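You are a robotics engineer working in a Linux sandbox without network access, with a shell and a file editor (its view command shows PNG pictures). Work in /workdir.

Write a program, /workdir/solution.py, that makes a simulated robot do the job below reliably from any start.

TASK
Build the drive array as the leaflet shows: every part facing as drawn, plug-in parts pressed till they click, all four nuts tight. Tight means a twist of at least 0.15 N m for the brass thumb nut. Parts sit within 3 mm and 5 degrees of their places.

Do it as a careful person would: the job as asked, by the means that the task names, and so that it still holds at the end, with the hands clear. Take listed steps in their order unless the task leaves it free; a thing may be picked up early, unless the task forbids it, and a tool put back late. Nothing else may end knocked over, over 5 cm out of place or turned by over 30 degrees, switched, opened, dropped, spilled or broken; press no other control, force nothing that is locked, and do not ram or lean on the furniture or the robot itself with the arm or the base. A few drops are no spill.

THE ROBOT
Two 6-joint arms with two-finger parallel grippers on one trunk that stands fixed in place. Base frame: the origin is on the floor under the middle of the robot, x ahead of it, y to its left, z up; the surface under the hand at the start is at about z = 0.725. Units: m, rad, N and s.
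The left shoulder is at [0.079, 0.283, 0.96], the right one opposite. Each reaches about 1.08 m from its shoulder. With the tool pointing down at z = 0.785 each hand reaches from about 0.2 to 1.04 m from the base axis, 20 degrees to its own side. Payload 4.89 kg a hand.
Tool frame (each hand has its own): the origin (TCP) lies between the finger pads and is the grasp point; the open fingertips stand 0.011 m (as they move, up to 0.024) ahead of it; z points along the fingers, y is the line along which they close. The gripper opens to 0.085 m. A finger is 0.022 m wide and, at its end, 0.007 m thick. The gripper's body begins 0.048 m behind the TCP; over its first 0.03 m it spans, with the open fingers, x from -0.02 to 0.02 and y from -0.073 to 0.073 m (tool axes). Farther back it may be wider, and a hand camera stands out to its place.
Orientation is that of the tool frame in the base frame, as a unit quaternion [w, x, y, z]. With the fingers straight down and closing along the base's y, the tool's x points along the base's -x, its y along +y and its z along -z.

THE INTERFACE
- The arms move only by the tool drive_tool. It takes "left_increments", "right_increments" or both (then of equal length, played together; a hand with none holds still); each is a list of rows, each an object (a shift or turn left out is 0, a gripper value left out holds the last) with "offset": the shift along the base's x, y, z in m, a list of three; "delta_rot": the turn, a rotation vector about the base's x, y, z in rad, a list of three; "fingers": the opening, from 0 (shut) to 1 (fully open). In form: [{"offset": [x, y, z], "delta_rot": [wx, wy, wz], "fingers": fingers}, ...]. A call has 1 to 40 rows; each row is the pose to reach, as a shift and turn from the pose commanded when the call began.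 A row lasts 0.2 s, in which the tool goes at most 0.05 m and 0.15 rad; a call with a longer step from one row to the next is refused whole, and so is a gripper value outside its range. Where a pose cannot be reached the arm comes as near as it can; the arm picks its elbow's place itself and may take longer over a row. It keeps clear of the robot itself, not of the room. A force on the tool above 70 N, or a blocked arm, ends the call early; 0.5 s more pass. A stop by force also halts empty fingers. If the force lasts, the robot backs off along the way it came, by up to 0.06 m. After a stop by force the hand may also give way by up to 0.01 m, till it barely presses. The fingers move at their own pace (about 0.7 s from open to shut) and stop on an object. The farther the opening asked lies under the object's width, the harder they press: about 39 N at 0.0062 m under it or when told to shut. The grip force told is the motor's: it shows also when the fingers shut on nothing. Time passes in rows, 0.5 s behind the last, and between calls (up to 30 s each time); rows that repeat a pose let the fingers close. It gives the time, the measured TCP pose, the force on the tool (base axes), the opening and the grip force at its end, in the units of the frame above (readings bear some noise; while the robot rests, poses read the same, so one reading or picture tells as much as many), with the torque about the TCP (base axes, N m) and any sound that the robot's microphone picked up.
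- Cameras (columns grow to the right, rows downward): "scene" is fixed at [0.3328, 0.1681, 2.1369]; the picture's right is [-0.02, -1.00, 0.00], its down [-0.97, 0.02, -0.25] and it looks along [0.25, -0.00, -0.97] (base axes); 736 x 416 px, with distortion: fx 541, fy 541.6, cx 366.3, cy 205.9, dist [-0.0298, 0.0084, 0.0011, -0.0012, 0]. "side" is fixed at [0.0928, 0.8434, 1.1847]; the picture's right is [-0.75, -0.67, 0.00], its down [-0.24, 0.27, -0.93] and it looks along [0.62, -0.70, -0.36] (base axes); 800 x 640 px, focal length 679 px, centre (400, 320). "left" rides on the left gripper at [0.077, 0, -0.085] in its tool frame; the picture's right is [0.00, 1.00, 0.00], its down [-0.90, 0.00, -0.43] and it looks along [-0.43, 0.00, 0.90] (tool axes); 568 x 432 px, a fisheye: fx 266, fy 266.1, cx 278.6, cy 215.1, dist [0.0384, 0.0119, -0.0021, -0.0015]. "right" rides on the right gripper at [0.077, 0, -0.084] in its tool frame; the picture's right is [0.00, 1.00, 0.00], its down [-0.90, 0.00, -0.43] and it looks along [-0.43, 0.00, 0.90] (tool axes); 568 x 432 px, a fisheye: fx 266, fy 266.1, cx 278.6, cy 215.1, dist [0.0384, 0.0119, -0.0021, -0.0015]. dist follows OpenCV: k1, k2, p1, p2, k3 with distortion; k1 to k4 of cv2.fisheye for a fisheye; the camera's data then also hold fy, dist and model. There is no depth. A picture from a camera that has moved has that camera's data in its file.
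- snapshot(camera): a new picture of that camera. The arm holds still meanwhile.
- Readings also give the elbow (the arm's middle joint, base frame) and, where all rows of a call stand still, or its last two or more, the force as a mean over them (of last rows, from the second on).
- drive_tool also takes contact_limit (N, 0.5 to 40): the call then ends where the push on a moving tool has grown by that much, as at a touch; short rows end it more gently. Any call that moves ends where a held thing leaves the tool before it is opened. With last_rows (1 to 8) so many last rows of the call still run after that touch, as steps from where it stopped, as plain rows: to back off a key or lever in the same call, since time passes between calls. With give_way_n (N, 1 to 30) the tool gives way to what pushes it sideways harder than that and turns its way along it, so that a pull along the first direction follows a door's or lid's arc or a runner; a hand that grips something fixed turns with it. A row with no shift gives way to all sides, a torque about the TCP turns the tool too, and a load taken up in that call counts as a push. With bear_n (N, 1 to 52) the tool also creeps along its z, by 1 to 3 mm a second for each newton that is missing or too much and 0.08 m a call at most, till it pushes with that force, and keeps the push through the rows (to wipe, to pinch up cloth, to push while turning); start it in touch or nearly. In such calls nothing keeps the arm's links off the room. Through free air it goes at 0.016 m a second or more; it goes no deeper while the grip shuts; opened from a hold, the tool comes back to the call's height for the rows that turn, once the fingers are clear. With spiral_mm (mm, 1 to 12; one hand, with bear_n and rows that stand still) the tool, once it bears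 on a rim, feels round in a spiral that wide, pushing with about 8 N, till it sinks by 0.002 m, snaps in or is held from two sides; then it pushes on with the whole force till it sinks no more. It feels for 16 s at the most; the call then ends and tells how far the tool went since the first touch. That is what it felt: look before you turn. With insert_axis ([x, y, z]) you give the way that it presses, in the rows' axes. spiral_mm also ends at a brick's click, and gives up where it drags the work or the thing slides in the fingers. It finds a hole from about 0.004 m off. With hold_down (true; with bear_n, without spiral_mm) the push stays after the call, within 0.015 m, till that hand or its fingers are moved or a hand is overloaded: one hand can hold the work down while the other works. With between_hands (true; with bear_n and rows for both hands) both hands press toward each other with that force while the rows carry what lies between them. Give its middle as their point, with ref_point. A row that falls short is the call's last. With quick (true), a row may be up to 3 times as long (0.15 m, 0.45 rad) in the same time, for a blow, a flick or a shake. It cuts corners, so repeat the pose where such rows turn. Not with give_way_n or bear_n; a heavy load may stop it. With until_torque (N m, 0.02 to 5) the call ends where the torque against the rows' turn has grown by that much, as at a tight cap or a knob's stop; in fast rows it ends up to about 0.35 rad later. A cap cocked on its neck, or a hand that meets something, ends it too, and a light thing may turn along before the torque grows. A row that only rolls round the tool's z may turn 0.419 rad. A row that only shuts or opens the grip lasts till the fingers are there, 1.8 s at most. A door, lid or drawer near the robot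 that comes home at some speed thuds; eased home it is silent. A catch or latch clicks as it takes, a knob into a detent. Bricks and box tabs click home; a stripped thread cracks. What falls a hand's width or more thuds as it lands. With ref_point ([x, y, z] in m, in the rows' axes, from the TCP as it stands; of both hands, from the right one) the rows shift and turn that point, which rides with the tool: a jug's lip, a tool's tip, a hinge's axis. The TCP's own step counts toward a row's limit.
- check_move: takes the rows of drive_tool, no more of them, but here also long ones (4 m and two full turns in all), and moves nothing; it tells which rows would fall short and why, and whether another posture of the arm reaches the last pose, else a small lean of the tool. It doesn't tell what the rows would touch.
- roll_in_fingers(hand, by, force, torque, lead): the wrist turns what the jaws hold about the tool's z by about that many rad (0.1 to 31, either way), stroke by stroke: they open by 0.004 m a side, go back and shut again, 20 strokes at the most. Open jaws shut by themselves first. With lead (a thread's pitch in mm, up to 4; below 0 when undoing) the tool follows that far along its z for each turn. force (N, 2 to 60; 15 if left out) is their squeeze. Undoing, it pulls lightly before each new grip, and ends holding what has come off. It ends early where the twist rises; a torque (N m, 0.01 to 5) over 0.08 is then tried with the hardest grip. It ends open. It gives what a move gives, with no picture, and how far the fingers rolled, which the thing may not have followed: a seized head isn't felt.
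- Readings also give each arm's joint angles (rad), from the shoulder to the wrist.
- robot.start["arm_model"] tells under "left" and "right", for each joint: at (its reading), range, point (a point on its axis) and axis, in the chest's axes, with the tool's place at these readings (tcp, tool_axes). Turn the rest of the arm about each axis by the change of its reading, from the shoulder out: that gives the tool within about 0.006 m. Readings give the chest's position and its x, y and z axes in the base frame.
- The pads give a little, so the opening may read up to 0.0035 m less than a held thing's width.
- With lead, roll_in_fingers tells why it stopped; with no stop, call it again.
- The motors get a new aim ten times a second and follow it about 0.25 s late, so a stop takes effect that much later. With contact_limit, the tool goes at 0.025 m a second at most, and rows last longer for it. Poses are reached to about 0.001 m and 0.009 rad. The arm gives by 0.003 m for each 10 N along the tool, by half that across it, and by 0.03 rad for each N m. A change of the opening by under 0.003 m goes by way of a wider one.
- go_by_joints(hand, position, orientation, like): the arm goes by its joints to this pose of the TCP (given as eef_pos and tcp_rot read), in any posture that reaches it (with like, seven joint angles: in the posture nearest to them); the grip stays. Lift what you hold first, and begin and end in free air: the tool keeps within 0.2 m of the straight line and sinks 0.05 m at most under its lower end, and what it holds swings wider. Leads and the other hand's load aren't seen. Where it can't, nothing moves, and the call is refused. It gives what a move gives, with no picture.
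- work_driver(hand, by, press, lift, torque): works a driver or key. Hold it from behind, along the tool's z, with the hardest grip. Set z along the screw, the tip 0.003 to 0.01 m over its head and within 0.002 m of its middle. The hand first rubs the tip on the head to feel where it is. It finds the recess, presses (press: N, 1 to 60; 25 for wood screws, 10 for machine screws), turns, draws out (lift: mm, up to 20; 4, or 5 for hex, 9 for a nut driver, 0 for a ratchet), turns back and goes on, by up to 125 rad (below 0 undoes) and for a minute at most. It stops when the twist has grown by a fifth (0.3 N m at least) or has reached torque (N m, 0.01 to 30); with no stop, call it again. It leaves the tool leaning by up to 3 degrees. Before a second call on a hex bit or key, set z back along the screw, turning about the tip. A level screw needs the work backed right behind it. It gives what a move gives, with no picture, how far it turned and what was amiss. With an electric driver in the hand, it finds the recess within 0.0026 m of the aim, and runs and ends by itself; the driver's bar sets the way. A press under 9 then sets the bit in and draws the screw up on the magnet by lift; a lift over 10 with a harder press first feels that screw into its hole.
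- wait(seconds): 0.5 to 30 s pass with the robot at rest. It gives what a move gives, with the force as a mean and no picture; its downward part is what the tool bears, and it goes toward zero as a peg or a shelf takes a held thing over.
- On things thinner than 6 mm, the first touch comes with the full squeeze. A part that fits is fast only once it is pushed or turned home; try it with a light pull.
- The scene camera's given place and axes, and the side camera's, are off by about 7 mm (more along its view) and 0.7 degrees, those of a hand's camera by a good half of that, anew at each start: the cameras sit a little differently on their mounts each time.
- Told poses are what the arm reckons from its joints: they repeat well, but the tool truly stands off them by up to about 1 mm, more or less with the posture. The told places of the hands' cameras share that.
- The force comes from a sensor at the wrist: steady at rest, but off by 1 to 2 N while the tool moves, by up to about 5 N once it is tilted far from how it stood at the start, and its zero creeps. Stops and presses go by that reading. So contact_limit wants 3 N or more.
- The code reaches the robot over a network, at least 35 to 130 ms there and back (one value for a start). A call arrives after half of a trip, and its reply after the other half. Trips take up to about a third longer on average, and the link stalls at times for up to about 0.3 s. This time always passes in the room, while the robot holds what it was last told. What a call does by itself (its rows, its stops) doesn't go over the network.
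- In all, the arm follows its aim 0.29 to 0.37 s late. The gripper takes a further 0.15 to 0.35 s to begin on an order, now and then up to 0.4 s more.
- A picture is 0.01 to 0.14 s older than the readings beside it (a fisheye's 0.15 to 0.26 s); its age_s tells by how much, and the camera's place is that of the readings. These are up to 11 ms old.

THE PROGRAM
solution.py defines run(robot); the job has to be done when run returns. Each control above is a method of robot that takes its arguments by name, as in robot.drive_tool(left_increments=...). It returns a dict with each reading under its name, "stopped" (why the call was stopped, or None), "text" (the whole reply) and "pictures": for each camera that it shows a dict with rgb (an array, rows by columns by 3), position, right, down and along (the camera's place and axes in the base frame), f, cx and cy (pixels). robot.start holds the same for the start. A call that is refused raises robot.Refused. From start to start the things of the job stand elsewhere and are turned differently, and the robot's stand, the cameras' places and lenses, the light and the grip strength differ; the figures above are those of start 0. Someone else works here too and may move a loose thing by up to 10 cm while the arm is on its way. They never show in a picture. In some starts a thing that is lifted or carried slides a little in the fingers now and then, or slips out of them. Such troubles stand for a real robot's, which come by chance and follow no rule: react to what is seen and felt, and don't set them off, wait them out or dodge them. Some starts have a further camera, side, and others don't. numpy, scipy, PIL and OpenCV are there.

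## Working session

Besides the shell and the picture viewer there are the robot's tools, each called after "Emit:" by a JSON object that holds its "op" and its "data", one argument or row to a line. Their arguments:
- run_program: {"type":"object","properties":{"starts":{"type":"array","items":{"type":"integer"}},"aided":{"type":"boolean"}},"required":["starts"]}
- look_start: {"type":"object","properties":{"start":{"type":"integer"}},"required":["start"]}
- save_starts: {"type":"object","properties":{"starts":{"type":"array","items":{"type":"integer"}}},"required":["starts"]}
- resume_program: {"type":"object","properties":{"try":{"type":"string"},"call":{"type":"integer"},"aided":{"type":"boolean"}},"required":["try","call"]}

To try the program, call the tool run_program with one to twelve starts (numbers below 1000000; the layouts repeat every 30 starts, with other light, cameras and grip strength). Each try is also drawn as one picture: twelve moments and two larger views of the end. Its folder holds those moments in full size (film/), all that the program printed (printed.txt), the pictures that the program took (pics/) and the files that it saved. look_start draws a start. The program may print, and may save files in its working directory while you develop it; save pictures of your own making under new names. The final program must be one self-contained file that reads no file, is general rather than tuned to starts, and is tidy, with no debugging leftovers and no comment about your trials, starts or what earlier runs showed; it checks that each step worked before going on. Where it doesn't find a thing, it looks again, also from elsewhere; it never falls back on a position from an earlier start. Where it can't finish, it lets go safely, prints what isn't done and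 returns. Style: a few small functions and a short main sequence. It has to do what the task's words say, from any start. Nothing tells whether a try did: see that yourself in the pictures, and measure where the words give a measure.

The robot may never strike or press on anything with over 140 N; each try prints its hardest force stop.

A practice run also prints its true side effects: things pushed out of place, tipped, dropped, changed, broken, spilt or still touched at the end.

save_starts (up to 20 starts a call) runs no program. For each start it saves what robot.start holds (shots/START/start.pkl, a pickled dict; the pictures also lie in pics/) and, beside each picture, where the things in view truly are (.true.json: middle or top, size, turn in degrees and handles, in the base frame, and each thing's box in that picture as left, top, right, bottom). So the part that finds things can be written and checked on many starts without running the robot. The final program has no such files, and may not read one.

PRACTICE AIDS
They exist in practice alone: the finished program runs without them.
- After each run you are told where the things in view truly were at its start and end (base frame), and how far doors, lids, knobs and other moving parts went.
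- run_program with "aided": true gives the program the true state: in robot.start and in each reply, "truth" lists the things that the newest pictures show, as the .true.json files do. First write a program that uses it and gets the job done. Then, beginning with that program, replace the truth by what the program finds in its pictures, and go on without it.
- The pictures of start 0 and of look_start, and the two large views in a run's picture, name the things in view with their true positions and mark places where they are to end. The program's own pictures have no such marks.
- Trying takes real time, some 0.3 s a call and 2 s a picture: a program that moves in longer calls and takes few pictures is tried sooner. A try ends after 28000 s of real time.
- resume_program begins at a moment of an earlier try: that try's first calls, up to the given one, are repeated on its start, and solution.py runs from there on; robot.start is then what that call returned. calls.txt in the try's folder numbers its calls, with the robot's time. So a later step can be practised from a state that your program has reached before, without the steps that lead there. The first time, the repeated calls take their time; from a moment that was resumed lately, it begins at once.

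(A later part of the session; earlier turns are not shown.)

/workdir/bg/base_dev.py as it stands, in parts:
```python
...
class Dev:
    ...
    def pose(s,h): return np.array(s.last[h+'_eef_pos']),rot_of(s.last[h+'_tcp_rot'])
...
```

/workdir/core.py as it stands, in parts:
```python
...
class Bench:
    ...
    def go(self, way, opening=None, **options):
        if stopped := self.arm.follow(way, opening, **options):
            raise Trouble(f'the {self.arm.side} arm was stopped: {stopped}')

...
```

```bash
cd /workdir; pkill -f fk2.py; pkill -f t10.py; for d in runs/015_*; do echo "== $d"; grep -E "^#[0-9]+ +(touch|spiral|rolled|!!|=====|Trouble|   in hand)" $d/notes.txt | awk '/=====/{p=/nut/} p' | sed -E 's/; the commanded pose.*//; s/F \[[^]]*\]//; s/===== \(.nut., /== (/; s/tilt 0 width.*//; s/fingers rolled/fr/; s/stopped: //; s/ +/ /g' | cut -c1-150 | grep -v "!! drive_tool the" | awk '{printf "%s ; ", $0} /rolled|Trouble/{print ""}' | cut -c1-520 | head -14; done 2>&1 | head -120
```

```text
== runs/015_start180
#340 == (-106, 71, 139) left  ; #349 in hand [ 1.7 -0. -2.3][-0. 2.4 0. ] 0.74  ; #351 in hand [ 1.7 -0. -1.8][0. 1.3 0. ] 0.85  ; #353 touch rel [0.2 0.1 5.7][0.1 0.1 0.1] open 20.3 grip 24.5 CONTACT8 ; #354 rolled rel [ 1. -0.1 4.1][-1.503e+02 -1.000e-01 1.000e+00] open 31.7 grip 0.1 fr: 18.326 | strokes: 7 ; 
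#355 rolled rel [1. 0.1 2.6][-150.7 -0.7 0.4] open 31.7 grip 0.1 fr: 15.708 | strokes: 6 ; 
#356 !! roll_in_fingers fr: 4.206 | strokes: 4 | the twist at the wrist rose to the torque asked for ; #356 rolled rel [ 0.4 -0.3 1.9][16.2 0.6 -0.9] open 31.7 grip 0.0 fr: 4.206 | strokes: 4 | the twist at the wrist rose to the torque asked for ; 
#359 == (106, -71, 139) left  ; #368 in hand [ 1.5 0.9 -2.2][-0. 1.4 -0.8] 0.9  ; #370 in hand [ 1.6 0.9 -2.3][-0. 1.5 -0.9] 0.92  ; #372 touch rel [ 0.4 -1.5 6.2][-0.2 -0.4 0.2] open 21.6 grip 23.9 CONTACT7 ; #373 !! roll_in_fingers heard: thud | fr: 2.793 | strokes: 2 | the grip shut on nothing ; #373 Trouble: the nut slipped out of the fingers ; 
#382 == (106, -71, 139) left  ; #398 in hand [-0. 1.5 -2.1][-0. 0. -1.1] 0.91  ; #400 in hand [ 0. 1.2 -2. ][ 0. 0. -1.2] 0.94  ; #402 touch rel [-0.5 0.6 8.8][-0.1 0.1 0.1] open 22.1 grip 23.5 CONTACT7 ; #403 spiral rel [ 1.2 -0.6 5.2][-0.3 -0.7 0.4] open 20.3 grip 24.1 the left tool went since the first touch: [-0.0016, -0.0014, -0.0034] | stopped in  ; #404 rolled rel [ 1.5 -1.6 1.9][-170.2 0.6 1. ] open 31.7 grip 0.0 fr: 18.675 | strokes: 7 ; 
#405 rolled rel [ 1.3 -3. 0.1][-1.701e+02 1.000e-01 1.100e+00] open 31.7 grip 0.1 fr: 15.708 | strokes: 6 ; 
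#406 !! roll_in_fingers fr: 3.526 | strokes: 4 | the twist at the wrist rose to the torque asked for ; #406 rolled rel [ 1.5 -0.9 -0.2][-29.6 -0.5 -0.3] open 31.7 grip 0.1 fr: 3.526 | strokes: 4 | the twist at the wrist rose to the torque asked for ; 
#409 == (106, 71, 139) left  ; #420 in hand [ 0.6 -1.1 -0.1][ 0. -0.7 -1.2] 0.82  ; #422 in hand [ 0.3 -0.5 -1. ][ 0. -0.5 -0.9] 0.93  ; #424 touch rel [0.7 1.1 6.2][ 0.1 -0.3 -0.1] open 20.3 grip 23.6 CONTACT8 ; #425 rolled rel [1.6 0.6 5.9][-150.6 0.2 0.6] open 31.7 grip 0.0 fr: 18.326 | strokes: 7 ; 
#426 rolled rel [0.9 0.9 4.5][-150.3 -0.6 0.7] open 31.7 grip 0.0 fr: 15.708 | strokes: 6 ; 
#427 !! roll_in_fingers fr: 10.821 | strokes: 9 | the twist at the wrist rose to the torque asked for ; #427 rolled rel [0.5 1.4 4.2][-0.2 -0.2 -0.6] open 31.7 grip 0.1 fr: 10.821 | strokes: 9 | the twist at the wrist rose to the torque asked for ; 
#439 touch rel [ 0. -0.2 0.1][ 0.3 0.3 -0.1] open 21.6 grip 24.0 CONTACT16 ; #441 == (-106, -71, 139) left  ; #454 Trouble: the nut was not where it had been ; 
#455 == (-106, -71, 139) left  ; #464 in hand [ 1.5 -0. -2.1][0. 2.3 0. ] 0.87  ; #466 in hand [ 1.8 -0. -2. ][ 0. 1.1 -0. ] 0.89  ; #468 touch rel [0.1 0.8 6.1][0.2 0.1 0.2] open 20.3 grip 23.8 CONTACT8 ; #469 rolled rel [-0.1 0.7 3.3][-149.5 -0. -0.7] open 31.7 grip 0.0 fr: 18.326 | strokes: 7 ; 
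#470 rolled rel [1. 1.1 1.9][-1.496e+02 6.000e-01 1.000e-01] open 31.7 grip 0.0 fr: 15.708 | strokes: 6 ; 
#471 !! roll_in_fingers fr: 4.189 | strokes: 4 | the twist at the wrist rose to the torque asked for ; #471 rolled rel [0.4 0.8 2.2][17.1 -1. 0.1] open 31.7 grip 0.0 fr: 4.189 | strokes: 4 | the twist at the wrist rose to the torque asked for ; 
== runs/015_start183
== runs/015_start184
#344 == (-106, 71, 139) right  ; #353 in hand [ 1.2 0.7 -1. ][-0. 0.2 -0.1] 0.74  ; #355 in hand [ 1.6 0.9 -2.1][-0. 0.6 -0.4] 0.6  ; #357 touch rel [0. 0.2 8.4][-0.2 0. -0.5] open 20.4 grip 20.7 CONTACT7 ; #358 spiral rel [-0.4 0.5 5.6][-0.2 -0.5 0.2] open 20.4 grip 21.0 the right tool went since the first touch: [-0.0003, 0.0, -0.0004] | stopped in row  ; #359 rolled rel [-0.4 0.4 1.9][-1.504e+02 -1.000e-01 9.000e-01] open 31.6 grip 0.1 fr: 18.326 | strokes: 7 ; 
#360 rolled rel [-0.1 1.5 -1.5][-150.8 -0.6 0.5] open 31.6 grip 0.0 fr: 15.708 | strokes: 6 ; 
#361 !! roll_in_fingers fr: 4.224 | strokes: 4 | the twist at the wrist rose to the torque asked for ; #361 rolled rel [-0.8 0.3 -2.9][11.2 0.2 -0.4] open 31.6 grip 0.1 fr: 4.224 | strokes: 4 | the twist at the wrist rose to the torque asked for ; 
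#364 == (106, -71, 139) right  ; #373 in hand [ 1. 1.7 -1.2][-0. 0.5 -0.9] 0.78  ; #375 in hand [ 0.6 1.1 -0.6][-0. 0.6 -1. ] 0.67  ; #377 touch rel [ 0. -0.9 6. ][-0.2 -0.1 -0.2] open 22.0 grip 20.4 CONTACT8 ; #378 rolled rel [ 0.1 -1.6 3.6][-1.502e+02 1.000e-01 2.000e-01] open 34.0 grip 0.1 fr: 18.326 | strokes: 7 ; 
#379 rolled rel [ 0.1 -0.4 1.6][-150.2 -0.3 -0.4] open 34.0 grip 0.0 fr: 15.708 | strokes: 6 ; 
#380 !! roll_in_fingers fr: 4.66 | strokes: 4 | the twist at the wrist rose to the torque asked for ; #380 rolled rel [ 0.3 -0.2 1.1][-3.6 0.2 -0.6] open 33.6 grip 0.1 fr: 4.66 | strokes: 4 | the twist at the wrist rose to the torque asked for ; 
#383 == (106, 71, 139) right  ; #392 in hand [ 0.8 1.4 -1.2][-0. 0.5 -0.9] 0.92  ; #394 in hand [ 0.6 1.1 -0.5][-0. 0.1 -0.2] 0.7  ; #396 touch rel [-0.1 0.2 8. ][ 0.2 -0. -0.2] open 20.4 grip 20.4 CONTACT7 ; #397 spiral rel [ 0. -0.7 5.8][0.2 0. 0.4] open 20.4 grip 21.2 the right tool went since the first touch: [-0.001, -0.0001, 0.0] | stopped in row 3 (r ; #398 rolled rel [ 0. -0.6 3.6][-1.501e+02 1.000e+00 -1.000e-01] open 31.6 grip 0.1 fr: 18.326 | strokes: 7 ; 
#399 rolled rel [-0.1 -0.6 2.5][-150.1 1.1 0.2] open 31.6 grip 0.1 fr: 15.708 | strokes: 6 ; 
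#400 !! roll_in_fingers fr: 5.009 | strokes: 4 | the twist at the wrist rose to the torque asked for ; #400 rolled rel [ 0. -0.4 2. ][-40.3 -0.9 0.8] open 31.6 grip 0.2 fr: 5.009 | strokes: 4 | the twist at the wrist rose to the torque asked for ; 
#412 touch rel [-0.2 0.2 0. ][-0.1 -0.2 0.1] open 21.2 grip 21.6 CONTACT16 ; #414 == (-106, -71, 139) right  ; #438 Trouble: the nut was not where it had been ; 
#439 == (-106, -71, 139) right  ; #448 in hand [-0.4 -0.2 -1.5][-0. -0.6 0.3] 0.87  ; #450 in hand [-0.7 -0.4 -2. ][-0. -0.9 0.5] 0.66  ; #452 touch rel [ 0.2 -1.6 6.2][ 0.1 -0. -0.4] open 22.0 grip 20.3 CONTACT7 ; #453 !! roll_in_fingers heard: thud | fr: 2.443 | strokes: 2 | the grip shut on nothing ; #453 Trouble: the nut slipped out of the fingers ; 
#461 == (-106, -71, 139) right  ; #476 in hand [-1.8 -1.1 -1.6][-0. -0.8 0.5] 0.74  ; #478 in hand [-2.9 -1.7 -3.2][-0. -0.6 0.4] 0.83  ; #480 touch rel [ 0.8 -0.9 6.1][-0.3 -0.2 0.1] open 20.4 grip 20.9 CONTACT8 ; #481 rolled rel [ 0.7 -0. 3.5][-139.8 -0.3 -0.5] open 31.6 grip 0.0 fr: 18.151 | strokes: 7 ; 
#482 rolled rel [ 0.9 -0.2 1.5][-1.4e+02 1.0e-01 -5.0e-01] open 31.6 grip 0.0 fr: 15.708 | strokes: 6 ; 
#483 !! roll_in_fingers fr: 4.224 | strokes: 4 | the twist at the wrist rose to the torque asked for ; #483 rolled rel [ 1.1 -0.6 1.3][19. -0. 0.7] open 31.6 grip 0.1 fr: 4.224 | strokes: 4 | the twist at the wrist rose to the torque asked for ; 
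== runs/015_start185
#444 == (-106, 71, 139) left  ; #453 in hand [ 1.4 0.8 -1.1][-0. 0.2 -0.1] 0.91  ; #455 in hand [ 1.5 0.9 -1.9][-0. 0.8 -0.4] 0.89  ; #457 touch rel [-0.4 -0.4 6.1][ 0. -0.2 -0.3] open 20.5 grip 26.3 CONTACT8 ; #458 rolled rel [-0.9 -0.3 4.2][-1.401e+02 5.000e-01 1.000e-01] open 31.7 grip 0.0 fr: 18.151 | strokes: 7 ; 
#459 rolled rel [-1.1 -1.2 1.8][-140.2 -0.2 0.4] open 31.7 grip 0.0 fr: 15.708 | strokes: 6 ; 
#460 !! roll_in_fingers fr: 4.206 | strokes: 4 | the twist at the wrist rose to the torque asked for ; #460 rolled rel [-0. 0.2 0.7][12.1 -0.3 -0.2] open 31.7 grip 0.1 fr: 4.206 | strokes: 4 | the twist at the wrist rose to the torque asked for ; 
#463 == (106, -71, 139) left  ; #472 in hand [ 1. 1.7 -2.1][-0. 0.1 -0.1] 0.91  ; #474 in hand [ 0.6 1. -1.7][-0. 0.7 -1.2] 0.93  ; #476 touch rel [ 0.4 -0.3 8.9][ 0.3 -0.3 -0.4] open 22.0 grip 25.6 CONTACT7 ; #477 spiral rel [ 1.6 -2.3 5.7][ 0.3 -0.9 -1.5] open 22.0 grip 25.9 the left tool went since the first touch: [-0.0015, -0.0012, -0.0031] | stopped in ; #478 rolled rel [ 1.6 -3.3 2.5][-149.8 -0.3 1.9] open 33.5 grip 0.1 fr: 18.326 | strokes: 7 ; 
#479 rolled rel [ 1.8 -3.8 -0.2][-150.3 -0.5 1.8] open 31.7 grip 0.0 fr: 15.708 | strokes: 6 ; 
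#480 !! roll_in_fingers fr: 3.526 | strokes: 4 | the twist at the wrist rose to the torque asked for ; #480 rolled rel [ 1.8 -2.6 -0.8][-11.5 -1. -0.8] open 31.7 grip 0.0 fr: 3.526 | strokes: 4 | the twist at the wrist rose to the torque asked for ; 
#483 == (106, 71, 139) right  ; #493 in hand [ 0. -1.4 -1.5][-0. 0. 0.2] 0.81  ; #495 in hand [-0. -1.6 -1.5][-0. 0. 0.1] 0.82  ; #497 touch rel [-1.6 0.6 5.7][ 0.3 -0.1 0.1] open 20.5 grip 25.5 CONTACT7 ; #498 rolled rel [-1.8 0.4 5.6][-129.3 -0.5 -0.5] open 31.7 grip 0.0 fr: 17.977 | strokes: 7 ; 
#499 rolled rel [-1.3 -0. 2.8][-1.295e+02 1.000e-01 -1.100e+00] open 31.7 grip 0.1 fr: 15.708 | strokes: 6 ; 
#500 !! roll_in_fingers fr: 6.667 | strokes: 5 | the twist at the wrist rose to the torque asked for ; #500 rolled rel [-1.7 0.6 2.4][19.1 0.4 1. ] open 31.7 grip 0.2 fr: 6.667 | strokes: 5 | the twist at the wrist rose to the torque asked for ; 
#514 touch rel [ 0.1 -0.1 0.2][ 0.2 0.1 -0.3] open 21.6 grip 26.0 CONTACT17 ; #516 == (-106, -71, 139) left  ; #525 in hand [-1.4 -0.8 -1.3][-0. -0.2 0.1] 0.91  ; #527 in hand [-1.5 -0.9 -1.5][-0. -0.2 0.1] 0.92  ; #529 touch rel [ 0.5 -0.6 5.8][-0.1 -0. -0.3] open 20.5 grip 25.4 CONTACT7 ; #530 rolled rel [ 0.7 -0.4 3.1][-149.8 -0.6 -0.6] open 31.7 grip 0.1 fr: 18.326 | strokes: 7 ; 
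#531 rolled rel [0.9 0.2 1.1][-149.9 0.2 -0.8] open 31.7 grip 0.1 fr: 15.708 | strokes: 6 ; 
#532 !! roll_in_fingers fr: 4.189 | strokes: 4 | the twist at the wrist rose to the torque asked for ; #532 rolled rel [ 0.7 -0.1 0.8][11.6 0.3 0.6] open 31.7 grip 0.0 fr: 4.189 | strokes: 4 | the twist at the wrist rose to the torque asked for ; 
== runs/015_start186
#359 == (-106, 71, 139) left  ; #368 in hand [ 0.5 -0. -1.2][ 0. 0.4 -0. ] 0.88  ; #370 in hand [ 1.3 -0. -1.7][-0. 0.2 -0. ] 0.88  ; #372 touch rel [-0.3 -0.1 6.2][-0.5 0.1 -0.3] open 20.3 grip 26.8 CONTACT8 ; #373 rolled rel [-0. -0.1 4.4][-149.9 -0.4 -0.3] open 31.7 grip 0.2 fr: 18.326 | strokes: 7 ; 
#374 rolled rel [-0.8 -0.2 2.4][-149.4 -0.6 -0.3] open 31.7 grip 0.0 fr: 15.708 | strokes: 6 ; 
#375 !! roll_in_fingers fr: 4.136 | strokes: 4 | the twist at the wrist rose to the torque asked for ; #375 rolled rel [-0.8 -0.2 2. ][14.2 0.8 -0.1] open 31.7 grip 0.1 fr: 4.136 | strokes: 4 | the twist at the wrist rose to the torque asked for ; 
#378 == (106, -71, 139) left  ; #388 in hand [-0.3 0.5 -0.6][ 0. -0.6 -1. ] 0.86  ; #390 in hand [-0.1 0.1 -0.7][ 0. -0.3 -0.5] 0.86  ; #392 touch rel [-0.5 0.1 9.3][ 0.1 -0. 0.1] open 21.6 grip 27.1 CONTACT7 ; #393 spiral rel [2.6 0.8 4.8][-0. -0.1 -0.3] open 20.3 grip 26.7 the left tool went since the first touch: [-0.0015, -0.0028, -0.0042] | stopped in ro ; #394 rolled rel [ 3.8 -0.9 2.9][-159.4 0.5 -0.6] open 31.7 grip 0.1 fr: 18.5 | strokes: 7 ; 
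#395 rolled rel [ 3.8 -1. -0.2][-1.59e+02 3.00e-01 -1.00e-01] open 31.7 grip 0.0 fr: 15.708 | strokes: 6 ; 
#396 !! roll_in_fingers fr: 3.473 | strokes: 4 | the twist at the wrist rose to the torque asked for ; #396 rolled rel [ 3.6 -0.8 -0.5][-13.9 -0.5 0. ] open 31.7 grip 0.1 fr: 3.473 | strokes: 4 | the twist at the wrist rose to the torque asked for ; 
#399 == (106, 71, 139) left  ; #409 in hand [-1.2 -0.7 -2. ][-0. 0.1 -0. ] 0.9  ; #411 in hand [-1. -0.6 -2.3][-0. -0.2 0.1] 0.87  ; #413 touch rel [-1.2 1. 6. ][-0.1 0.3 0.1] open 22.1 grip 26.9 CONTACT8 ; #414 rolled rel [-0.8 2. 8.3][-149.9 0.6 -0.8] open 33.5 grip 0.1 fr: 18.326 | strokes: 7 ; 
#415 rolled rel [-1.1 1.1 5.5][-149.7 0.8 -0.2] open 32.5 grip 0.0 fr: 15.708 | strokes: 6 ; 
#416 !! roll_in_fingers fr: 6.301 | strokes: 5 | the twist at the wrist rose to the torque asked for ; #416 rolled rel [-0.6 1.4 4.8][12.5 -0.4 0.6] open 31.7 grip 0.1 fr: 6.301 | strokes: 5 | the twist at the wrist rose to the torque asked for ; 
#429 touch rel [0.2 0.1 0.1][-0.2 -0.3 0.1] open 20.3 grip 26.7 CONTACT18 ; #431 == (-106, -71, 139) left  ; #441 in hand [ 0.9 -0. -1.1][-0. 0.4 -0. ] 0.9  ; #443 in hand [ 1.1 0. -1.5][-0. 1.3 0. ] 0.9  ; #445 touch rel [-0.2 0.4 6.2][0.1 0.2 0.2] open 21.6 grip 26.8 CONTACT8 ; #446 rolled rel [-0.8 0. 4.3][-159.4 0.5 0.4] open 33.5 grip 0.1 fr: 18.5 | strokes: 7 ; 
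#447 rolled rel [0.4 0.2 2.3][-159.1 0.2 0.5] open 31.7 grip 0.1 fr: 15.708 | strokes: 6 ; 
#448 !! roll_in_fingers fr: 4.136 | strokes: 4 | the twist at the wrist rose to the torque asked for ; #448 rolled rel [0.1 0.3 1.7][ 0.4 -0.4 -0.3] open 31.7 grip 0.1 fr: 4.136 | strokes: 4 | the twist at the wrist rose to the torque asked for ; 
== runs/015_start192
#348 == (-106, 71, 139) left  ; #357 in hand [ 0. -0.9 -1.3][0. 0. 1.3] 0.88  ; #359 in hand [ 0. -1. -1.1][-0. 0. 0.9] 0.9  ; #361 touch rel [1. 0.2 6.1][-0. 0.2 -0.1] open 22.1 grip 32.7 CONTACT8 ; #362 rolled rel [1. 0.5 3.4][-1.492e+02 1.000e-01 -7.000e-01] open 32.6 grip 0.1 fr: 18.326 | strokes: 7 ; 
#363 rolled rel [-0.7 1.4 0.1][-149. 0.9 -1.1] open 32.6 grip 0.1 fr: 15.708 | strokes: 6 ; 
#364 !! roll_in_fingers fr: 4.171 | strokes: 4 | the twist at the wrist rose to the torque asked for ; #364 rolled rel [1. 0.6 0.1][-9.9 -0.3 0.6] open 33.7 grip 0.0 fr: 4.171 | strokes: 4 | the twist at the wrist rose to the torque asked for ; 
#367 == (106, -71, 139) left  ; #377 in hand [-0.7 -0.4 -1.4][-0. -0. 0.] 0.89  ; #379 in hand [-0.6 -0.4 -1.8][-0. -1.1 0.6] 0.87  ; #381 touch rel [0.2 1.1 6. ][ 0.4 -0.2 -0.1] open 20.4 grip 33.3 CONTACT8 ; #382 rolled rel [0.7 2. 2.9][-1.497e+02 -3.000e-01 1.000e-01] open 31.6 grip 0.1 fr: 18.326 | strokes: 7 ; 
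#383 rolled rel [0.4 1.3 0.1][-159.4 -0.9 -0.4] open 31.6 grip 0.0 fr: 15.882 | strokes: 6 ; 
#384 !! roll_in_fingers fr: 3.508 | strokes: 4 | the twist at the wrist rose to the torque asked for ; #384 rolled rel [-0.4 1. -0.2][-25.6 0.8 -0.6] open 31.6 grip 0.0 fr: 3.508 | strokes: 4 | the twist at the wrist rose to the torque asked for ; 
#387 == (106, 71, 139) left  ; #396 in hand [ 0.6 0.4 -0.2][-0. 1.3 -0.8] 0.83  ; #398 in hand [ 0.8 0.5 -1.6][-0. 1.6 -0.9] 0.92  ; #400 touch rel [ 0.4 -0. 6.2][ 0.1 -0. 0. ] open 20.4 grip 32.6 CONTACT7 ; #401 rolled rel [1.1 0.5 2.8][-149.8 0.5 0.9] open 31.3 grip 0.0 fr: 18.326 | strokes: 7 ; 
#402 rolled rel [ 0.9 -0.4 -0.6][-150. 0.2 0.5] open 31.3 grip 0.0 fr: 15.708 | strokes: 6 ; 
#403 !! roll_in_fingers fr: 4.171 | strokes: 4 | the twist at the wrist rose to the torque asked for ; #403 rolled rel [ 1.1 0.4 -1.7][11.9 -0.6 -0.4] open 31.3 grip 0.0 fr: 4.171 | strokes: 4 | the twist at the wrist rose to the torque asked for ; 
#415 touch rel [ 0.1 -0.7 0. ][-0.1 0. -0.1] open 22.1 grip 32.8 CONTACT17 ; #417 == (-106, -71, 139) left  ; #426 in hand [ 0. -0.4 -1.3][-0. 0. 0.6] 0.89  ; #428 in hand [-0. 0.1 -1. ][0. 0. 1.7] 0.91  ; #430 touch rel [ 0.5 -0. 6.1][ 0.4 -0.1 0.2] open 20.4 grip 33.1 CONTACT8 ; #431 rolled rel [0.4 0.7 4.8][-1.495e+02 -1.000e-01 -5.000e-01] open 31.6 grip 0.0 fr: 18.326 | strokes: 7 ; 
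#432 rolled rel [0.2 1.4 3.1][-149.2 0.9 -0.8] open 31.6 grip 0.0 fr: 15.708 | strokes: 6 ; 
#433 !! roll_in_fingers fr: 4.171 | strokes: 4 | the twist at the wrist rose to the torque asked for ; #433 rolled rel [0.7 0.2 2.9][13.8 -0.4 1.2] open 31.6 grip 0.1 fr: 4.171 | strokes: 4 | the twist at the wrist rose to the torque asked for ; 
== runs/015_start201
#353 == (-106, 71, 139) left  ; #362 in hand [-0. -3.3 -3.2][-0. 0. -0.] 0.86  ; #364 in hand [-0. -1.1 -0.7][0. 0. 0.8] 0.67  ; #366 touch rel [-0.2 0.5 6.1][-0.3 -0.1 0.5] open 20.4 grip 30.5 CONTACT8 ; #367 rolled rel [-0.1 0.8 3.2][-1.501e+02 2.000e-01 1.000e-01] open 31.6 grip 0.0 fr: 18.326 | strokes: 7 ; 
#368 rolled rel [0.1 0.7 1.5][-1.498e+02 2.000e-01 1.000e-01] open 31.6 grip 0.0 fr: 15.708 | strokes: 6 ; 
#369 !! roll_in_fingers fr: 4.224 | strokes: 4 | the twist at the wrist rose to the torque asked for ; #369 rolled rel [0.2 0.5 1.2][11.5 -0. 0.5] open 31.6 grip 0.0 fr: 4.224 | strokes: 4 | the twist at the wrist rose to the torque asked for ; 
#372 == (106, -71, 139) left  ; #381 in hand [-1.9 -1.1 -2.9][-0. -2.2 1.3] 0.95  ; #383 in hand [-2.2 -1.3 -2.4][-0. -0.6 0.4] 0.94  ; #385 touch rel [-0.3 -0.1 9. ][ 0.3 0.3 -0.2] open 21.2 grip 30.7 CONTACT7 ; #386 spiral rel [0.3 2. 5.5][0.3 0.5 0.2] open 20.4 grip 30.5 the left tool went since the first touch: [-0.0019, -0.0006, -0.0034] | stopped in row 3 ; #387 rolled rel [1.2 2.7 2.7][-150. 0.5 -0.2] open 31.6 grip 0.1 fr: 18.326 | strokes: 7 ; 
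#388 rolled rel [1.1 2.3 0. ][-1.494e+02 1.000e-01 8.000e-01] open 31.6 grip 0.1 fr: 15.708 | strokes: 6 ; 
#389 !! roll_in_fingers fr: 3.718 | strokes: 4 | the twist at the wrist rose to the torque asked for ; #389 rolled rel [ 0.6 1.8 -0.8][-25.2 -0.5 -0.1] open 31.6 grip 0.0 fr: 3.718 | strokes: 4 | the twist at the wrist rose to the torque asked for ; 
#392 == (106, 71, 139) left  ; #403 in hand [-0.8 1.3 -1.8][ 0. -0. -0.1] 0.81  ; #405 in hand [-0.8 1.4 -2.3][ 0. -0.3 -0.6] 0.9  ; #407 touch rel [0.9 0.7 6.2][-0.2 -0. -0. ] open 21.6 grip 31.0 CONTACT7 ; #408 !! roll_in_fingers heard: thud | fr: 2.618 | strokes: 2 | the grip shut on nothing ; #408 Trouble: the nut slipped out of the fingers ; 
#441 Trouble: the fingers missed the nut ; 
#482 Trouble: the nut cannot be brought to its seat ; 
#528 Trouble: the fingers missed the nut ; 
#572 Trouble: the nut cannot be brought to its seat ; 
#617 Trouble: the nut cannot be brought to its seat ; 
#661 Trouble: the nut cannot be brought to its seat ; 
#706 Trouble: the nut cannot be brought to its seat ; 
== runs/015_start203
#328 == (-106, 71, 139) left  ; #337 in hand [ 1.2 -0. -1.5][-0. 1.8 -0. ] 0.79  ; #339 in hand [ 0.5 -0. -0.8][-0. 1.2 -0. ] 0.88  ; #341 touch rel [-0.4 0.4 6.1][ 0.2 0.2 -0.5] open 20.4 grip 31.8 CONTACT8 ; #342 rolled rel [-2.5 0.2 2.7][-1.497e+02 -7.000e-01 -1.000e-01] open 31.6 grip 0.0 fr: 18.326 | strokes: 7 ; 
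#343 rolled rel [-2.1 0.2 1. ][-149.1 -0.9 -0.9] open 31.6 grip 0.0 fr: 15.708 | strokes: 6 ; 
#344 !! roll_in_fingers fr: 4.154 | strokes: 4 | the twist at the wrist rose to the torque asked for ; #344 rolled rel [-1.1 0.7 -0.2][11.2 0.1 0.3] open 31.6 grip 0.1 fr: 4.154 | strokes: 4 | the twist at the wrist rose to the torque asked for ; 
#347 == (106, -71, 139) left  ; #357 in hand [-0.7 1.2 -1.3][ 0. -0.3 -0.5] 0.93  ; #359 in hand [-0.6 1.1 -1.7][ 0. -1. -1.7] 0.92  ; #361 touch rel [-0.6 -0.1 9.1][-0.2 -0.2 -0. ] open 20.4 grip 31.6 CONTACT7 ; #362 spiral rel [ 2.6 -0.8 5.7][0.3 0.1 0.5] open 20.4 grip 32.2 the left tool went since the first touch: [-0.0027, -0.0017, -0.0033] | stopped in ro ; #363 rolled rel [ 2.8 -1.5 3.5][-1.493e+02 3.000e-01 -1.000e-01] open 31.6 grip 0.0 fr: 18.326 | strokes: 7 ; 
#364 rolled rel [ 2.9 -1.6 1.9][-148.8 0.8 0. ] open 31.6 grip 0.0 fr: 15.708 | strokes: 6 ; 
#365 !! roll_in_fingers fr: 4.154 | strokes: 4 | the twist at the wrist rose to the torque asked for ; #365 rolled rel [ 3. -1.8 1.8][16.6 -0. 0.7] open 31.6 grip 0.0 fr: 4.154 | strokes: 4 | the twist at the wrist rose to the torque asked for ; 
#377 touch rel [0.3 0.3 0. ][-0. -0.3 -0. ] open 20.4 grip 31.9 CONTACT17 ; #379 == (106, 71, 139) left  ; #387 !! drive_tool heard: thud | stopped in row 12 (left hand): the held thing left the tool ; #387 Trouble: the nut slipped out of the fingers ; 
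#411 touch rel [0.4 0.2 0.2][-0.2 0. 0.2] open 20.4 grip 32.2 CONTACT17 ; #413 == (106, 71, 139) left  ; #422 in hand [ 1.1 0.6 -0.9][-0. 1.8 -1.1] 0.87  ; #424 in hand [ 1.3 0.8 -1.1][-0. -0. 0.] 0.74  ; #426 touch rel [0.3 0.3 8.7][ 0.1 -0.3 0.2] open 21.8 grip 31.9 CONTACT7 ; #427 spiral rel [ 1.1 -1.4 5.3][-0.9 -0.9 0.8] open 20.4 grip 31.7 the left tool went since the first touch: [-0.0009, -0.0018, -0.0035] | stopped in  ; #428 rolled rel [-0.4 -2.4 2.6][-150.8 1.2 0.3] open 31.6 grip 0.0 fr: 18.326 | strokes
#429 rolled rel [-0.5 -2.4 -1. ][-150.4 0.6 0.4] open 31.6 grip 0.0 fr: 15.708 | strokes: 6 ; 
#430 !! roll_in_fingers fr: 4.154 | strokes: 4 | the twist at the wrist rose to the torque asked for ; #430 rolled rel [-0.9 -2.9 -3. ][ 5.7 -0.6 0.2] open 31.3 grip 0.1 fr: 4.154 | strokes: 4 | the twist at the wrist rose to the torque asked for ; 
#441 !! drive_tool heard: thud ; #441 Trouble: the nut slipped out of the fingers ; 
#450 == (-106, -71, 139) left  ; #465 in hand [ 2. 0. -2.4][0. 1.8 0. ] 0.89  ; #467 in hand [ 1.2 0. -1.8][0. 2.9 0. ] 0.89  ; #469 touch rel [-0.1 0.5 6.4][-0. 0.1 -0.2] open 22.1 grip 31.9 CONTACT7 ; #470 !! roll_in_fingers fr: 2.618 | strokes: 2 | the grip shut on nothing ; #470 rolled rel [ 3.4 -7.6 12.7][30.2 0.5 -1.3] open 9.2 grip 31.4 fr: 2.618 | strokes: 2 | the grip shut on nothing ; 
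#471 !! roll_in_fingers heard: thud | fr: 2.217 | strokes: 2 | the grip shut on nothing ; #471 Trouble: the nut slipped out of the fingers ; 
#496 touch rel [-0.1 0.2 -0.6][0.1 0. 0. ] open 20.4 grip 32.2 CONTACT18 ; #498 == (-106, -71, 139) left  ; #507 in hand [ 1.3 0. -1.4][0. 1. 0.] 0.92  ; #509 in hand [ 1. -0. -1.7][-0. 2.6 -0. ] 0.92  ; #511 touch rel [-0.1 0.6 6.2][0.1 0.1 0.1] open 20.4 grip 31.9 CONTACT8 ; #512 rolled rel [-2.8 -0.2 3.6][-150.4 -0.3 0.6] open 31.6 grip 0.0 fr: 18.326 | strokes: 7 ; 
== runs/015_start205
== runs/015_start206
#409 == (-106, 71, 139) left  ; #418 in hand [ 1.4 -0. -1.7][-0. 1.3 0. ] 0.86  ; #420 in hand [ 1.2 0. -1.4][ 0. 0. -0.] 0.85  ; #422 touch rel [-0.3 1.5 5.8][-0.5 0.2 0.1] open 20.5 grip 24.4 CONTACT8 ; #423 rolled rel [-1.5 1. 3.3][-150.7 0.3 0.4] open 31.7 grip 0.1 fr: 18.326 | strokes: 7 ; 
#424 rolled rel [-1.2 1.2 0.9][-151.3 0.2 0.3] open 31.7 grip 0.0 fr: 15.708 | strokes: 6 ; 
#425 !! roll_in_fingers fr: 4.259 | strokes: 4 | the twist at the wrist rose to the torque asked for ; #425 rolled rel [-0.4 1.4 0.4][10.9 -0.2 -0.4] open 31.7 grip 0.1 fr: 4.259 | strokes: 4 | the twist at the wrist rose to the torque asked for ; 
#428 == (106, -71, 139) left  ; #438 in hand [-1. 1.8 -2.3][0. 0.2 0.4] 0.88  ; #440 in hand [-0.8 1.4 -2.1][0. 0.2 0.3] 0.87  ; #442 touch rel [ 0.4 -0.1 8.6][ 0. -0.1 -0.1] open 20.5 grip 24.9 CONTACT6 ; #443 spiral rel [0.8 0.4 5.6][0.1 0.3 0.5] open 20.5 grip 25.1 the left tool went since the first touch: [-0.0007, -0.0006, -0.0028] | stopped in row  ; #444 rolled rel [ 2.3 -1.1 2.3][-150.1 0.7 -0.4] open 31.7 grip 0.0 fr: 18.326 | strokes: 7 ; 
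#445 rolled rel [ 2.3 -1.7 0.6][-150.1 0.6 0.6] open 31.7 grip 0.1 fr: 15.708 | strokes: 6 ; 
#446 !! roll_in_fingers fr: 4.259 | strokes: 4 | the twist at the wrist rose to the torque asked for ; #446 rolled rel [ 1.1 -0.6 -0.3][19.4 -0.5 -0.1] open 31.7 grip 0.0 fr: 4.259 | strokes: 4 | the twist at the wrist rose to the torque asked for ; 
#449 == (106, 71, 139) left  ; #459 in hand [-0.4 0.8 -0.1][ 0. -0.1 -0.2] 0.62  ; #461 in hand [-0.8 1.4 -2. ][ 0. -1.5 -2.6] 0.83  ; #463 touch rel [ 0.5 -0.5 6. ][ 0.1 -0.1 -0.3] open 20.5 grip 25.1 CONTACT8 ; #464 rolled rel [ 0.5 -0.5 3.2][-1.506e+02 -4.000e-01 -1.000e-01] open 31.7 grip 0.2 fr: 18.326 | strokes: 7 ; 
#465 rolled rel [-0.4 -0. 0.5][-150.7 -0.5 -1.1] open 31.7 grip 0.1 fr: 15.708 | strokes: 6 ; 
#466 !! roll_in_fingers fr: 4.259 | strokes: 4 | the twist at the wrist rose to the torque asked for ; #466 rolled rel [ 0.2 -0.4 -0.3][12.3 0.7 0.2] open 31.7 grip 0.0 fr: 4.259 | strokes: 4 | the twist at the wrist rose to the torque asked for ; 
#469 == (-106, -71, 139) left  ; #478 in hand [ 1.2 0. -1.3][-0. -0.1 -0. ] 0.86  ; #480 in hand [ 1.1 0. -1.7][0. 0.5 0. ] 0.89  ; #482 touch rel [-0.5 0.9 6.7][0.1 0. 0.1] open 20.5 grip 25.0 CONTACT7 ; #483 rolled rel [-2. 1.4 6.7][-1.496e+02 -6.000e-01 1.000e-01] open 31.7 grip 0.0 fr: 18.326 | strokes: 7 ; 
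#484 rolled rel [-2.2 1.2 4.5][-150. -1.1 -0.4] open 31.7 grip 0.0 fr: 15.708 | strokes: 6 ; 
#485 !! roll_in_fingers fr: 9.442 | strokes: 10 | the twist at the wrist rose to the torque asked for ; #485 rolled rel [-2.3 1.3 4.6][-3.9 1.4 -0. ] open 31.7 grip 0.1 fr: 9.442 | strokes: 10 | the twist at the wrist rose to the torque asked for ; 
== runs/015_start207
#424 == (-106, 71, 139) left  ; #433 in hand [ 1.3 -0. -0.9][0. 2.8 0. ] 0.78  ; #435 in hand [ 1.4 -0. -0.6][-0. 1.2 -0. ] 0.87  ; #437 touch rel [-0.2 1. 8. ][ 0.1 -0.2 0. ] open 20.4 grip 30.6 CONTACT8 ; #438 spiral rel [-0.4 1.4 5.3][ 0.1 -0.7 0.2] open 20.4 grip 30.4 the left tool went since the first touch: [-0.0005, 0.0005, -0.0026] | stopped in ro ; #439 rolled rel [-0.4 1.5 2.8][-149.8 0.9 0.8] open 31.6 grip 0.0 fr: 18.326 | strokes: 7 ; 
#440 rolled rel [-0.7 1.2 -0.7][-149.5 0.4 0.7] open 31.6 grip 0.0 fr: 15.708 | strokes: 6 ; 
#441 !! roll_in_fingers fr: 4.171 | strokes: 4 | the twist at the wrist rose to the torque asked for ; #441 rolled rel [-0.5 1.3 -1. ][ 9.4 -0.6 -0.4] open 31.6 grip 0.1 fr: 4.171 | strokes: 4 | the twist at the wrist rose to the torque asked for ; 
#444 == (106, -71, 139) left  ; #453 in hand [ 1.2 0.7 -2.1][-0. 1. -0.6] 0.9  ; #455 in hand [ 1.3 0.7 -1.5][-0. 1.3 -0.7] 0.89  ; #457 touch rel [0.3 0.3 9.1][ 0.1 -0.2 0. ] open 22.0 grip 31.1 CONTACT8 ; #458 spiral rel [-1.2 -1. 5.7][-0.1 -0.4 -0.1] open 21.6 grip 30.7 the left tool went since the first touch: [-0.002, -0.0001, -0.0032] | stopped in r ; #459 rolled rel [-1.7 -1.6 3. ][-149.9 -0. 0.4] open 32.4 grip 0.1 fr: 18.326 | strokes: 7 ; 
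#460 rolled rel [-1. -0.9 0.3][-149.6 -0.2 -0.3] open 31.6 grip 0.1 fr: 15.708 | strokes: 6 ; 
```

```bash
cd /workdir; cat > nn.sh <<'EOF'
#!/bin/bash
# nn.sh run from to : compact notes
awk -v a=$2 -v b=$3 '{n=substr($1,2)+0} n>=a && n<=b' runs/*$1/notes.txt | sed -E 's/; the commanded pose.*//; s/the (left|right) tool went since the first touch/went/; s/stopped in row [0-9]+ \((left|right) hand\)//; s/it sank and bears again, or is held from two sides/SANK/; s/(\.[0-9]{3})[0-9]+/\1/g; s/ +/ /g; s/\[ /[/g' | grep -v '!! drive_tool went' | cut -c1-${4:-150}
EOF
chmod +x nn.sh; echo 207; ./nn.sh 015_start207 464 530 | head -24; echo 201; ./nn.sh 015_start201 408 483 | head -16; echo 205; grep -n "drive slipped" runs/015_start205/notes.txt | cut -c1-30; grep -B14 -A6 "drive slipped" runs/015_start205/notes.txt | cut -c1-170
```

```text
207
#464 seated [0.1 -0.5 -2.6][0. 0.3 -0.2] 0.9 0.78 
#464 ===== ('nut', 106, 71, 139) left tilt 0 width 0.022 0.039 0.039 0.09
#466 locate nut [608.4 203.2 725.1][5.6 0. 0. ] 100,80 0.9 by [0.4 -0.5 0. ][0. 0. 0.]
#468 locate nut [608.4 203.3 725.1][5.6 0. 0. ] 91,77 0.72 by [0. 0.1 0. ][0. 0. 0.]
#470 shut [608.6 203.5 753.5][3.550e+01 -1.000e-01 -1.799e+02] F [0.5 0.6 -0.7] open 20.4 grip 30.8 
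#472 !! drive_tool heard: thud, thud, thud | : the held thing left the tool
#472 Trouble: the nut slipped out of the fingers
#490 found nut [670.1 197. 725.1][6.1 0. 0. ] 
#490 relay nut [670.1 197. 725.1][6.1 0. 0. ] [640.2 99.8 725.1][0. 0. 0.] left 0.022 0.2
#497 locate nut [670. 197. 725.1][6.1 0. 0. ] 100,0 0.0 by [-0.1 0. 0. ][0. 0. 0.]
#513 found nut [670. 197.3 725.1][22.2 0. 0. ] 
#513 Trouble: the nut was not where it had been
#514 relay nut [670. 197.3 725.1][22.2 0. 0. ] [640.2 99.8 725.1][0. 0. 0.] left 0.022 0.2
#521 locate nut [669.9 197.1 725.1][22.3 0. 0. ] 99,0 0.0 by [-0.2 -0.1 0. ][0. 0. 0.]
#529 found nut [733.4 159.5 834.8][31. 0. 90.] 
#529 Trouble: the nut was not where it had been
201
#408 !! roll_in_fingers heard: thud | fingers rolled: 2.618 | strokes: 2 | stopped: the grip shut on nothing
#408 Trouble: the nut slipped out of the fingers
#417 guess nut [867.1 53.7 864. ][-90.2 0. 0. ] 16,1 0.008
#417 found nut [906.5 13.9 725.1][-113. 0. 0.] 
#417 relay nut [906.5 13.9 725.1][-113. 0. 0.] [640.4 -150. 725.1][45. 0. 0.] right 0.022 0.6
#428 locate nut [904.9 13.7 725.1][-113. 0. 0.] 49,74 0.42 by [0.8 -1.3 0. ][-0. 0. 0.]
#430 locate nut [905.3 13.9 725.1][-113. 0. 0.] 53,73 0.5 by [-0.3 0.3 0. ][-0. 0. 0.]
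#432 shut [894.4 5.3 756.8][37.3 -34.2 179.6] F [-1.5 0.7 3.3] open 0.0 grip 24.0 
#441 locate tray [817.6 -73.4 725. ][-95.5 0. 0. ] 98,87 0.93 by [-0.6 -0.4 0. ][-0.4 0. 0. ]
#441 locate nut [911. 20.3 725.1][-113. 0. 0.] 73,73 0.73 by [-8.1 2.7 0. ][0. 0. 0.]
#441 Trouble: the fingers missed the nut
#450 found nut [911.7 19.6 725.1][-115. 0. 0.] 
#458 found nut [911.7 19.5 725.1][-122.4 0. 0. ] 
#466 found nut [911.5 20. 725.1][-118.9 0. 0. ] 
#474 found nut [911.5 19.8 725.1][-120.1 0. 0. ] 
#482 found nut [911.2 19.8 725.1][-120.2 0. 0. ] 
205
191:#359 Trouble: the drive sl
#341 locate base [794.5 158.7 725. ][-90.2  0.  0. ] 70,57 0.53 by [ 0. -0. 0.][0. 0. 0.]
#341    in hand [-0.  6.1 -6.6][ 0.  0. -0.9] 0.44 
#342   over rel [-0.2 0.2 48.8][-0.3 0.1 0.1] F [-0.1  0.4 -0.7] open 9.6 grip 29.8 
#343   touch rel [0.5 0.5 0. ][ 0.2 0. -0.1] F [ 1.4  0.1 -1.9] open 9.6 grip 29.4 heard: snap | CONTACT19
#346    seated [-0.6 0.8 -1.8][ 0.4 0.2 -0.4] 0.77 0.67 
#346 ===== ('drive', -26, -12, 28) left tilt 0 width 0.0095 0.0165 0.0165 0.62
#348 locate rack [660.1 -93.7 725. ][-80.6  0.  0. ] 66,63 0.53 by [-0.6 -0.7 0. ][0.3 0. 0. ]
#350 locate rack [660.2 -93.9 725. ][-80.4  0.  0. ] 59,61 0.47 by [0.2 0.1 0. ][0.2 0. 0. ]
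#352   shut [ 662.3 -107.6 835.9][-1.706e+02 -1.000e-01 -1.798e+02] F [ 0.9 -1.4  0.6] open 9.6 grip 29.7 
#355 locate base [793.8 159.2 725. ][-90.2  0.  0. ] 68,57 0.52 by [-0.4 -0.7 0. ][-0. 0. 0.]
#355    in hand [-0.  1.2 -2.2][ 0.  0. -2.1] 0.8 
#357 locate base [794.4 159. 725. ][-90.2  0.  0. ] 66,58 0.51 by [0.2 0.5 0. ][-0. 0. 0.]
#357    in hand [-0.  6.1 -7. ][ 0.  0. -2.1] 0.46 
#358   over rel [-0.2 -0.1 48.9][-0.2 0.  0.4] F [ 0.2 -0.2 -1.3] open 9.6 grip 29.9 
#359 Trouble: the drive slipped out of the fingers
#367 guess drive [783.3 185. 753. ][-90.6  0.  0. ] 51,42 0.3272229716612023
#376 found drive [1003.8 648.  757.7][-105.7 -29.2 -82.7]  
#376 relay drive [1003.8 648.  757.7][-105.7 -29.2 -82.7]  [614.7 75.1 825. ][ 90.  0. 180.] left 0.0096 2.017005959382602
#383 locate drive [998.6 627.2 757.6][-93.7 -29. -81.2] 9,27 0.01 by [18.7 10.5 -0.7][ 1. -10.4  7.3]
#408 Trouble: the drive is not found
#424 found drive [993.6 371.6 753.8][85.7 1.4 29.9]  
```

```bash
cd /workdir; grep -B16 -A16 "does not go home" runs/015_start183/notes.txt | sed -E 's/; the commanded pose.*//; s/ +/ /g' | cut -c1-190; grep -h "slipped" -B3 runs/015_start{209,185}/notes.txt | cut -c1-140
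```

```text
#234 !! drive_tool the right tool went since the first touch: [0.0008, 0.0009, 0.0003] | stopped in row 3 (right hand): it sank and bears again, or is held from two sides
#234 spiral rel [-0.8 0.6 -0.2][-0.3 -0.1 -0.3] F [-1.8 0.6 -1.4] open 15.2 grip 38.8 the right tool went since the first touch: [0.0008, 0.0009, 0.0003] | stopped in row 3 (right hand): it 
#237 seated [-1.4 0.2 0.2][ 0.2 -0.1 0.3] 0.52 0.4 
#237 ===== ('dust filter', -38.2, -66.1, 24) right tilt 0.2 width 0.006 0.024 0.013000000000000001 0.53
#239 locate tray [ 840.4 -103. 725. ][-89.9 0. 0. ] 80,83 0.73 by [ 1.9 -1. 0. ][0.2 0. 0. ]
#241 locate tray [ 840.5 -102.9 725. ][-89.9 0. 0. ] 81,82 0.74 by [-0.1 0.1 0. ][0.1 0. 0. ]
#243 shut [ 900.3 -107.7 798.1][ -89.8 11.5 -180. ] F [-0.5 0.4 -0.3] open 5.9 grip 37.0 
#246 locate base [804.9 175.1 725. ][-91.9 0. 0. ] 71,71 0.6 by [0. 0.6 0. ][0.1 0. 0. ]
#246 in hand [-2.9 0. 3.3][-0. 1.5 0. ] 0.78 
#248 locate base [805. 175.3 725. ][-92. 0. 0.] 65,72 0.5 by [-0.2 0.1 0. ][-0.1 0. 0. ]
#248 in hand [-2.4 0. 4.7][0. 1.5 0. ] 0.94 
#249 over rel [-0.2 0.1 37.9][-0.2 0.4 -0.2] F [-0.3 0.7 -0.2] open 5.9 grip 37.6 
#250 touch rel [-1.3 0.1 25.7][-0.2 0.2 0. ] F [-0.2 0. -0.2] open 5.9 grip 37.2 CONTACT8
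#251 !! drive_tool the right tool went since the first touch: [0.0014, -0.0082, -0.015] | stopped in row 3 (right hand): it sank and bears again, or is held from two sides
#251 spiral rel [-2.3 2. 12. ][3.8 8.6 0.7] F [-0.5 0.4 0.2] open 5.9 grip 37.2 the right tool went since the first touch: [0.0014, -0.0082, -0.015] | stopped in row 3 (right hand): it sank 
#257 poke rel [ 0. 0. 14.1] [-0.6 0.4 1.5] 
#258 Trouble: the dust filter does not go home
#266 guess dust filter [741.7 218.3 749. ][-88.4 0. 0. ] 38,66 0.31348405495430076
#266 found dust filter [741.8 224.2 764.7][-87.1 15.4 0.8] 
#266 relay dust filter [741.8 224.2 764.7][-87.1 15.4 0.8] [587.7 199.4 781. ][ 0. 90. 0.] left 0.006 0.6
#274 locate dust filter [743.3 223.4 763.2][-88.6 13.9 0.9] 80,87 0.93 by [ 1.3 1.4 -1.3][-1.5 -1.5 0.4]
#276 locate dust filter [742.9 223.4 763.3][-88.7 13.8 0.6] 85,83 0.89 by [-0. -0.4 0.1][-0.1 -0. -0.3]
#278 shut [742.6 221.8 825.8][ 90.9 20.4 179.3] F [ 0. 0.4 -0.6] open 5.9 grip 37.9 
#281 over rel [-39.9 0.1 -0.4][-0.3 -0.1 0.3] F [-2.4 0.2 -0.3] open 5.9 grip 37.6 
#282 touch rel [ 0.1 -0.4 0.2][ 0.3 0. -0.3] F [-2.8 0.2 0.4] open 5.9 grip 36.9 CONTACT16
#292 found dust filter [588.8 198.1 781. ][ 7.1 90. 0. ] 
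#292 pass dust filter [588.8 198.1 781. ][ 7.1 90. 0. ] 0.0062 [-62.4 0. 28. ][ 0. 90. 0.] [-0. 0. 65.4][180. 0. 180.]
#299 locate dust filter [588.4 198.7 781. ][ 0.3 90. 0. ] 50,56 0.0 by [-0. 0.7 -0.3][-0. 0. 6.8]
#315 found dust filter [963.6 243.8 756. ][-115.9 31.6 -39. ] 
#315 Trouble: the dust filter was not where it had been
#331 found dust filter [1050.2 635.2 726.3][179.3 0.7 -11.4] 
#331 pass dust filter [1050.2 635.2 726.3][179.3 0.7 -11.4] 0.006 [17.5 -0. 58. ][ -0. 45.8 180. ] [-30. 0. 65.4][180. 0. 180.]
#338 locate dust filter [1060.4 637.2 726.5][-179.6 1.1 -7.9] 45,44 0.46 by [-10.2 -2.1 -0.4][1.1 0.2 3.4]
#378   over rel [ 0.1 -0.2 19.9][-0.4 0.1 0.1] F [-0.1  0.2  0.3] open 21.8 grip 33.3 
#379   touch rel [ 0.8 -0.6 5.6][ 0. -0.1 -0.3] F [-0.1  0.2 -1.3] open 21.5 grip 32.8 CONTACT8
#380 !! roll_in_fingers heard: thud | fingers rolled: 2.618 | strokes: 2 | stopped: the grip shut on nothing
#380 Trouble: the nut slipped out of the fingers
--
#64 locate nut [761.3 167.4 725.1][30. 0. 0.] 94,68 0.8 by [-0.2 0.6 0. ][0. 0. 0.]
#66   shut [761.5 167.6 753.3][-6.030e+01 1.000e-01 1.798e+02] F [0.1 0.3 0.8] open 21.6 grip 25.6 
#68 !! drive_tool heard: thud | stopped in row 14 (left hand): the held thing left the tool; the commanded pose is now the measured one
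#68 Trouble: the nut slipped out of the fingers
```

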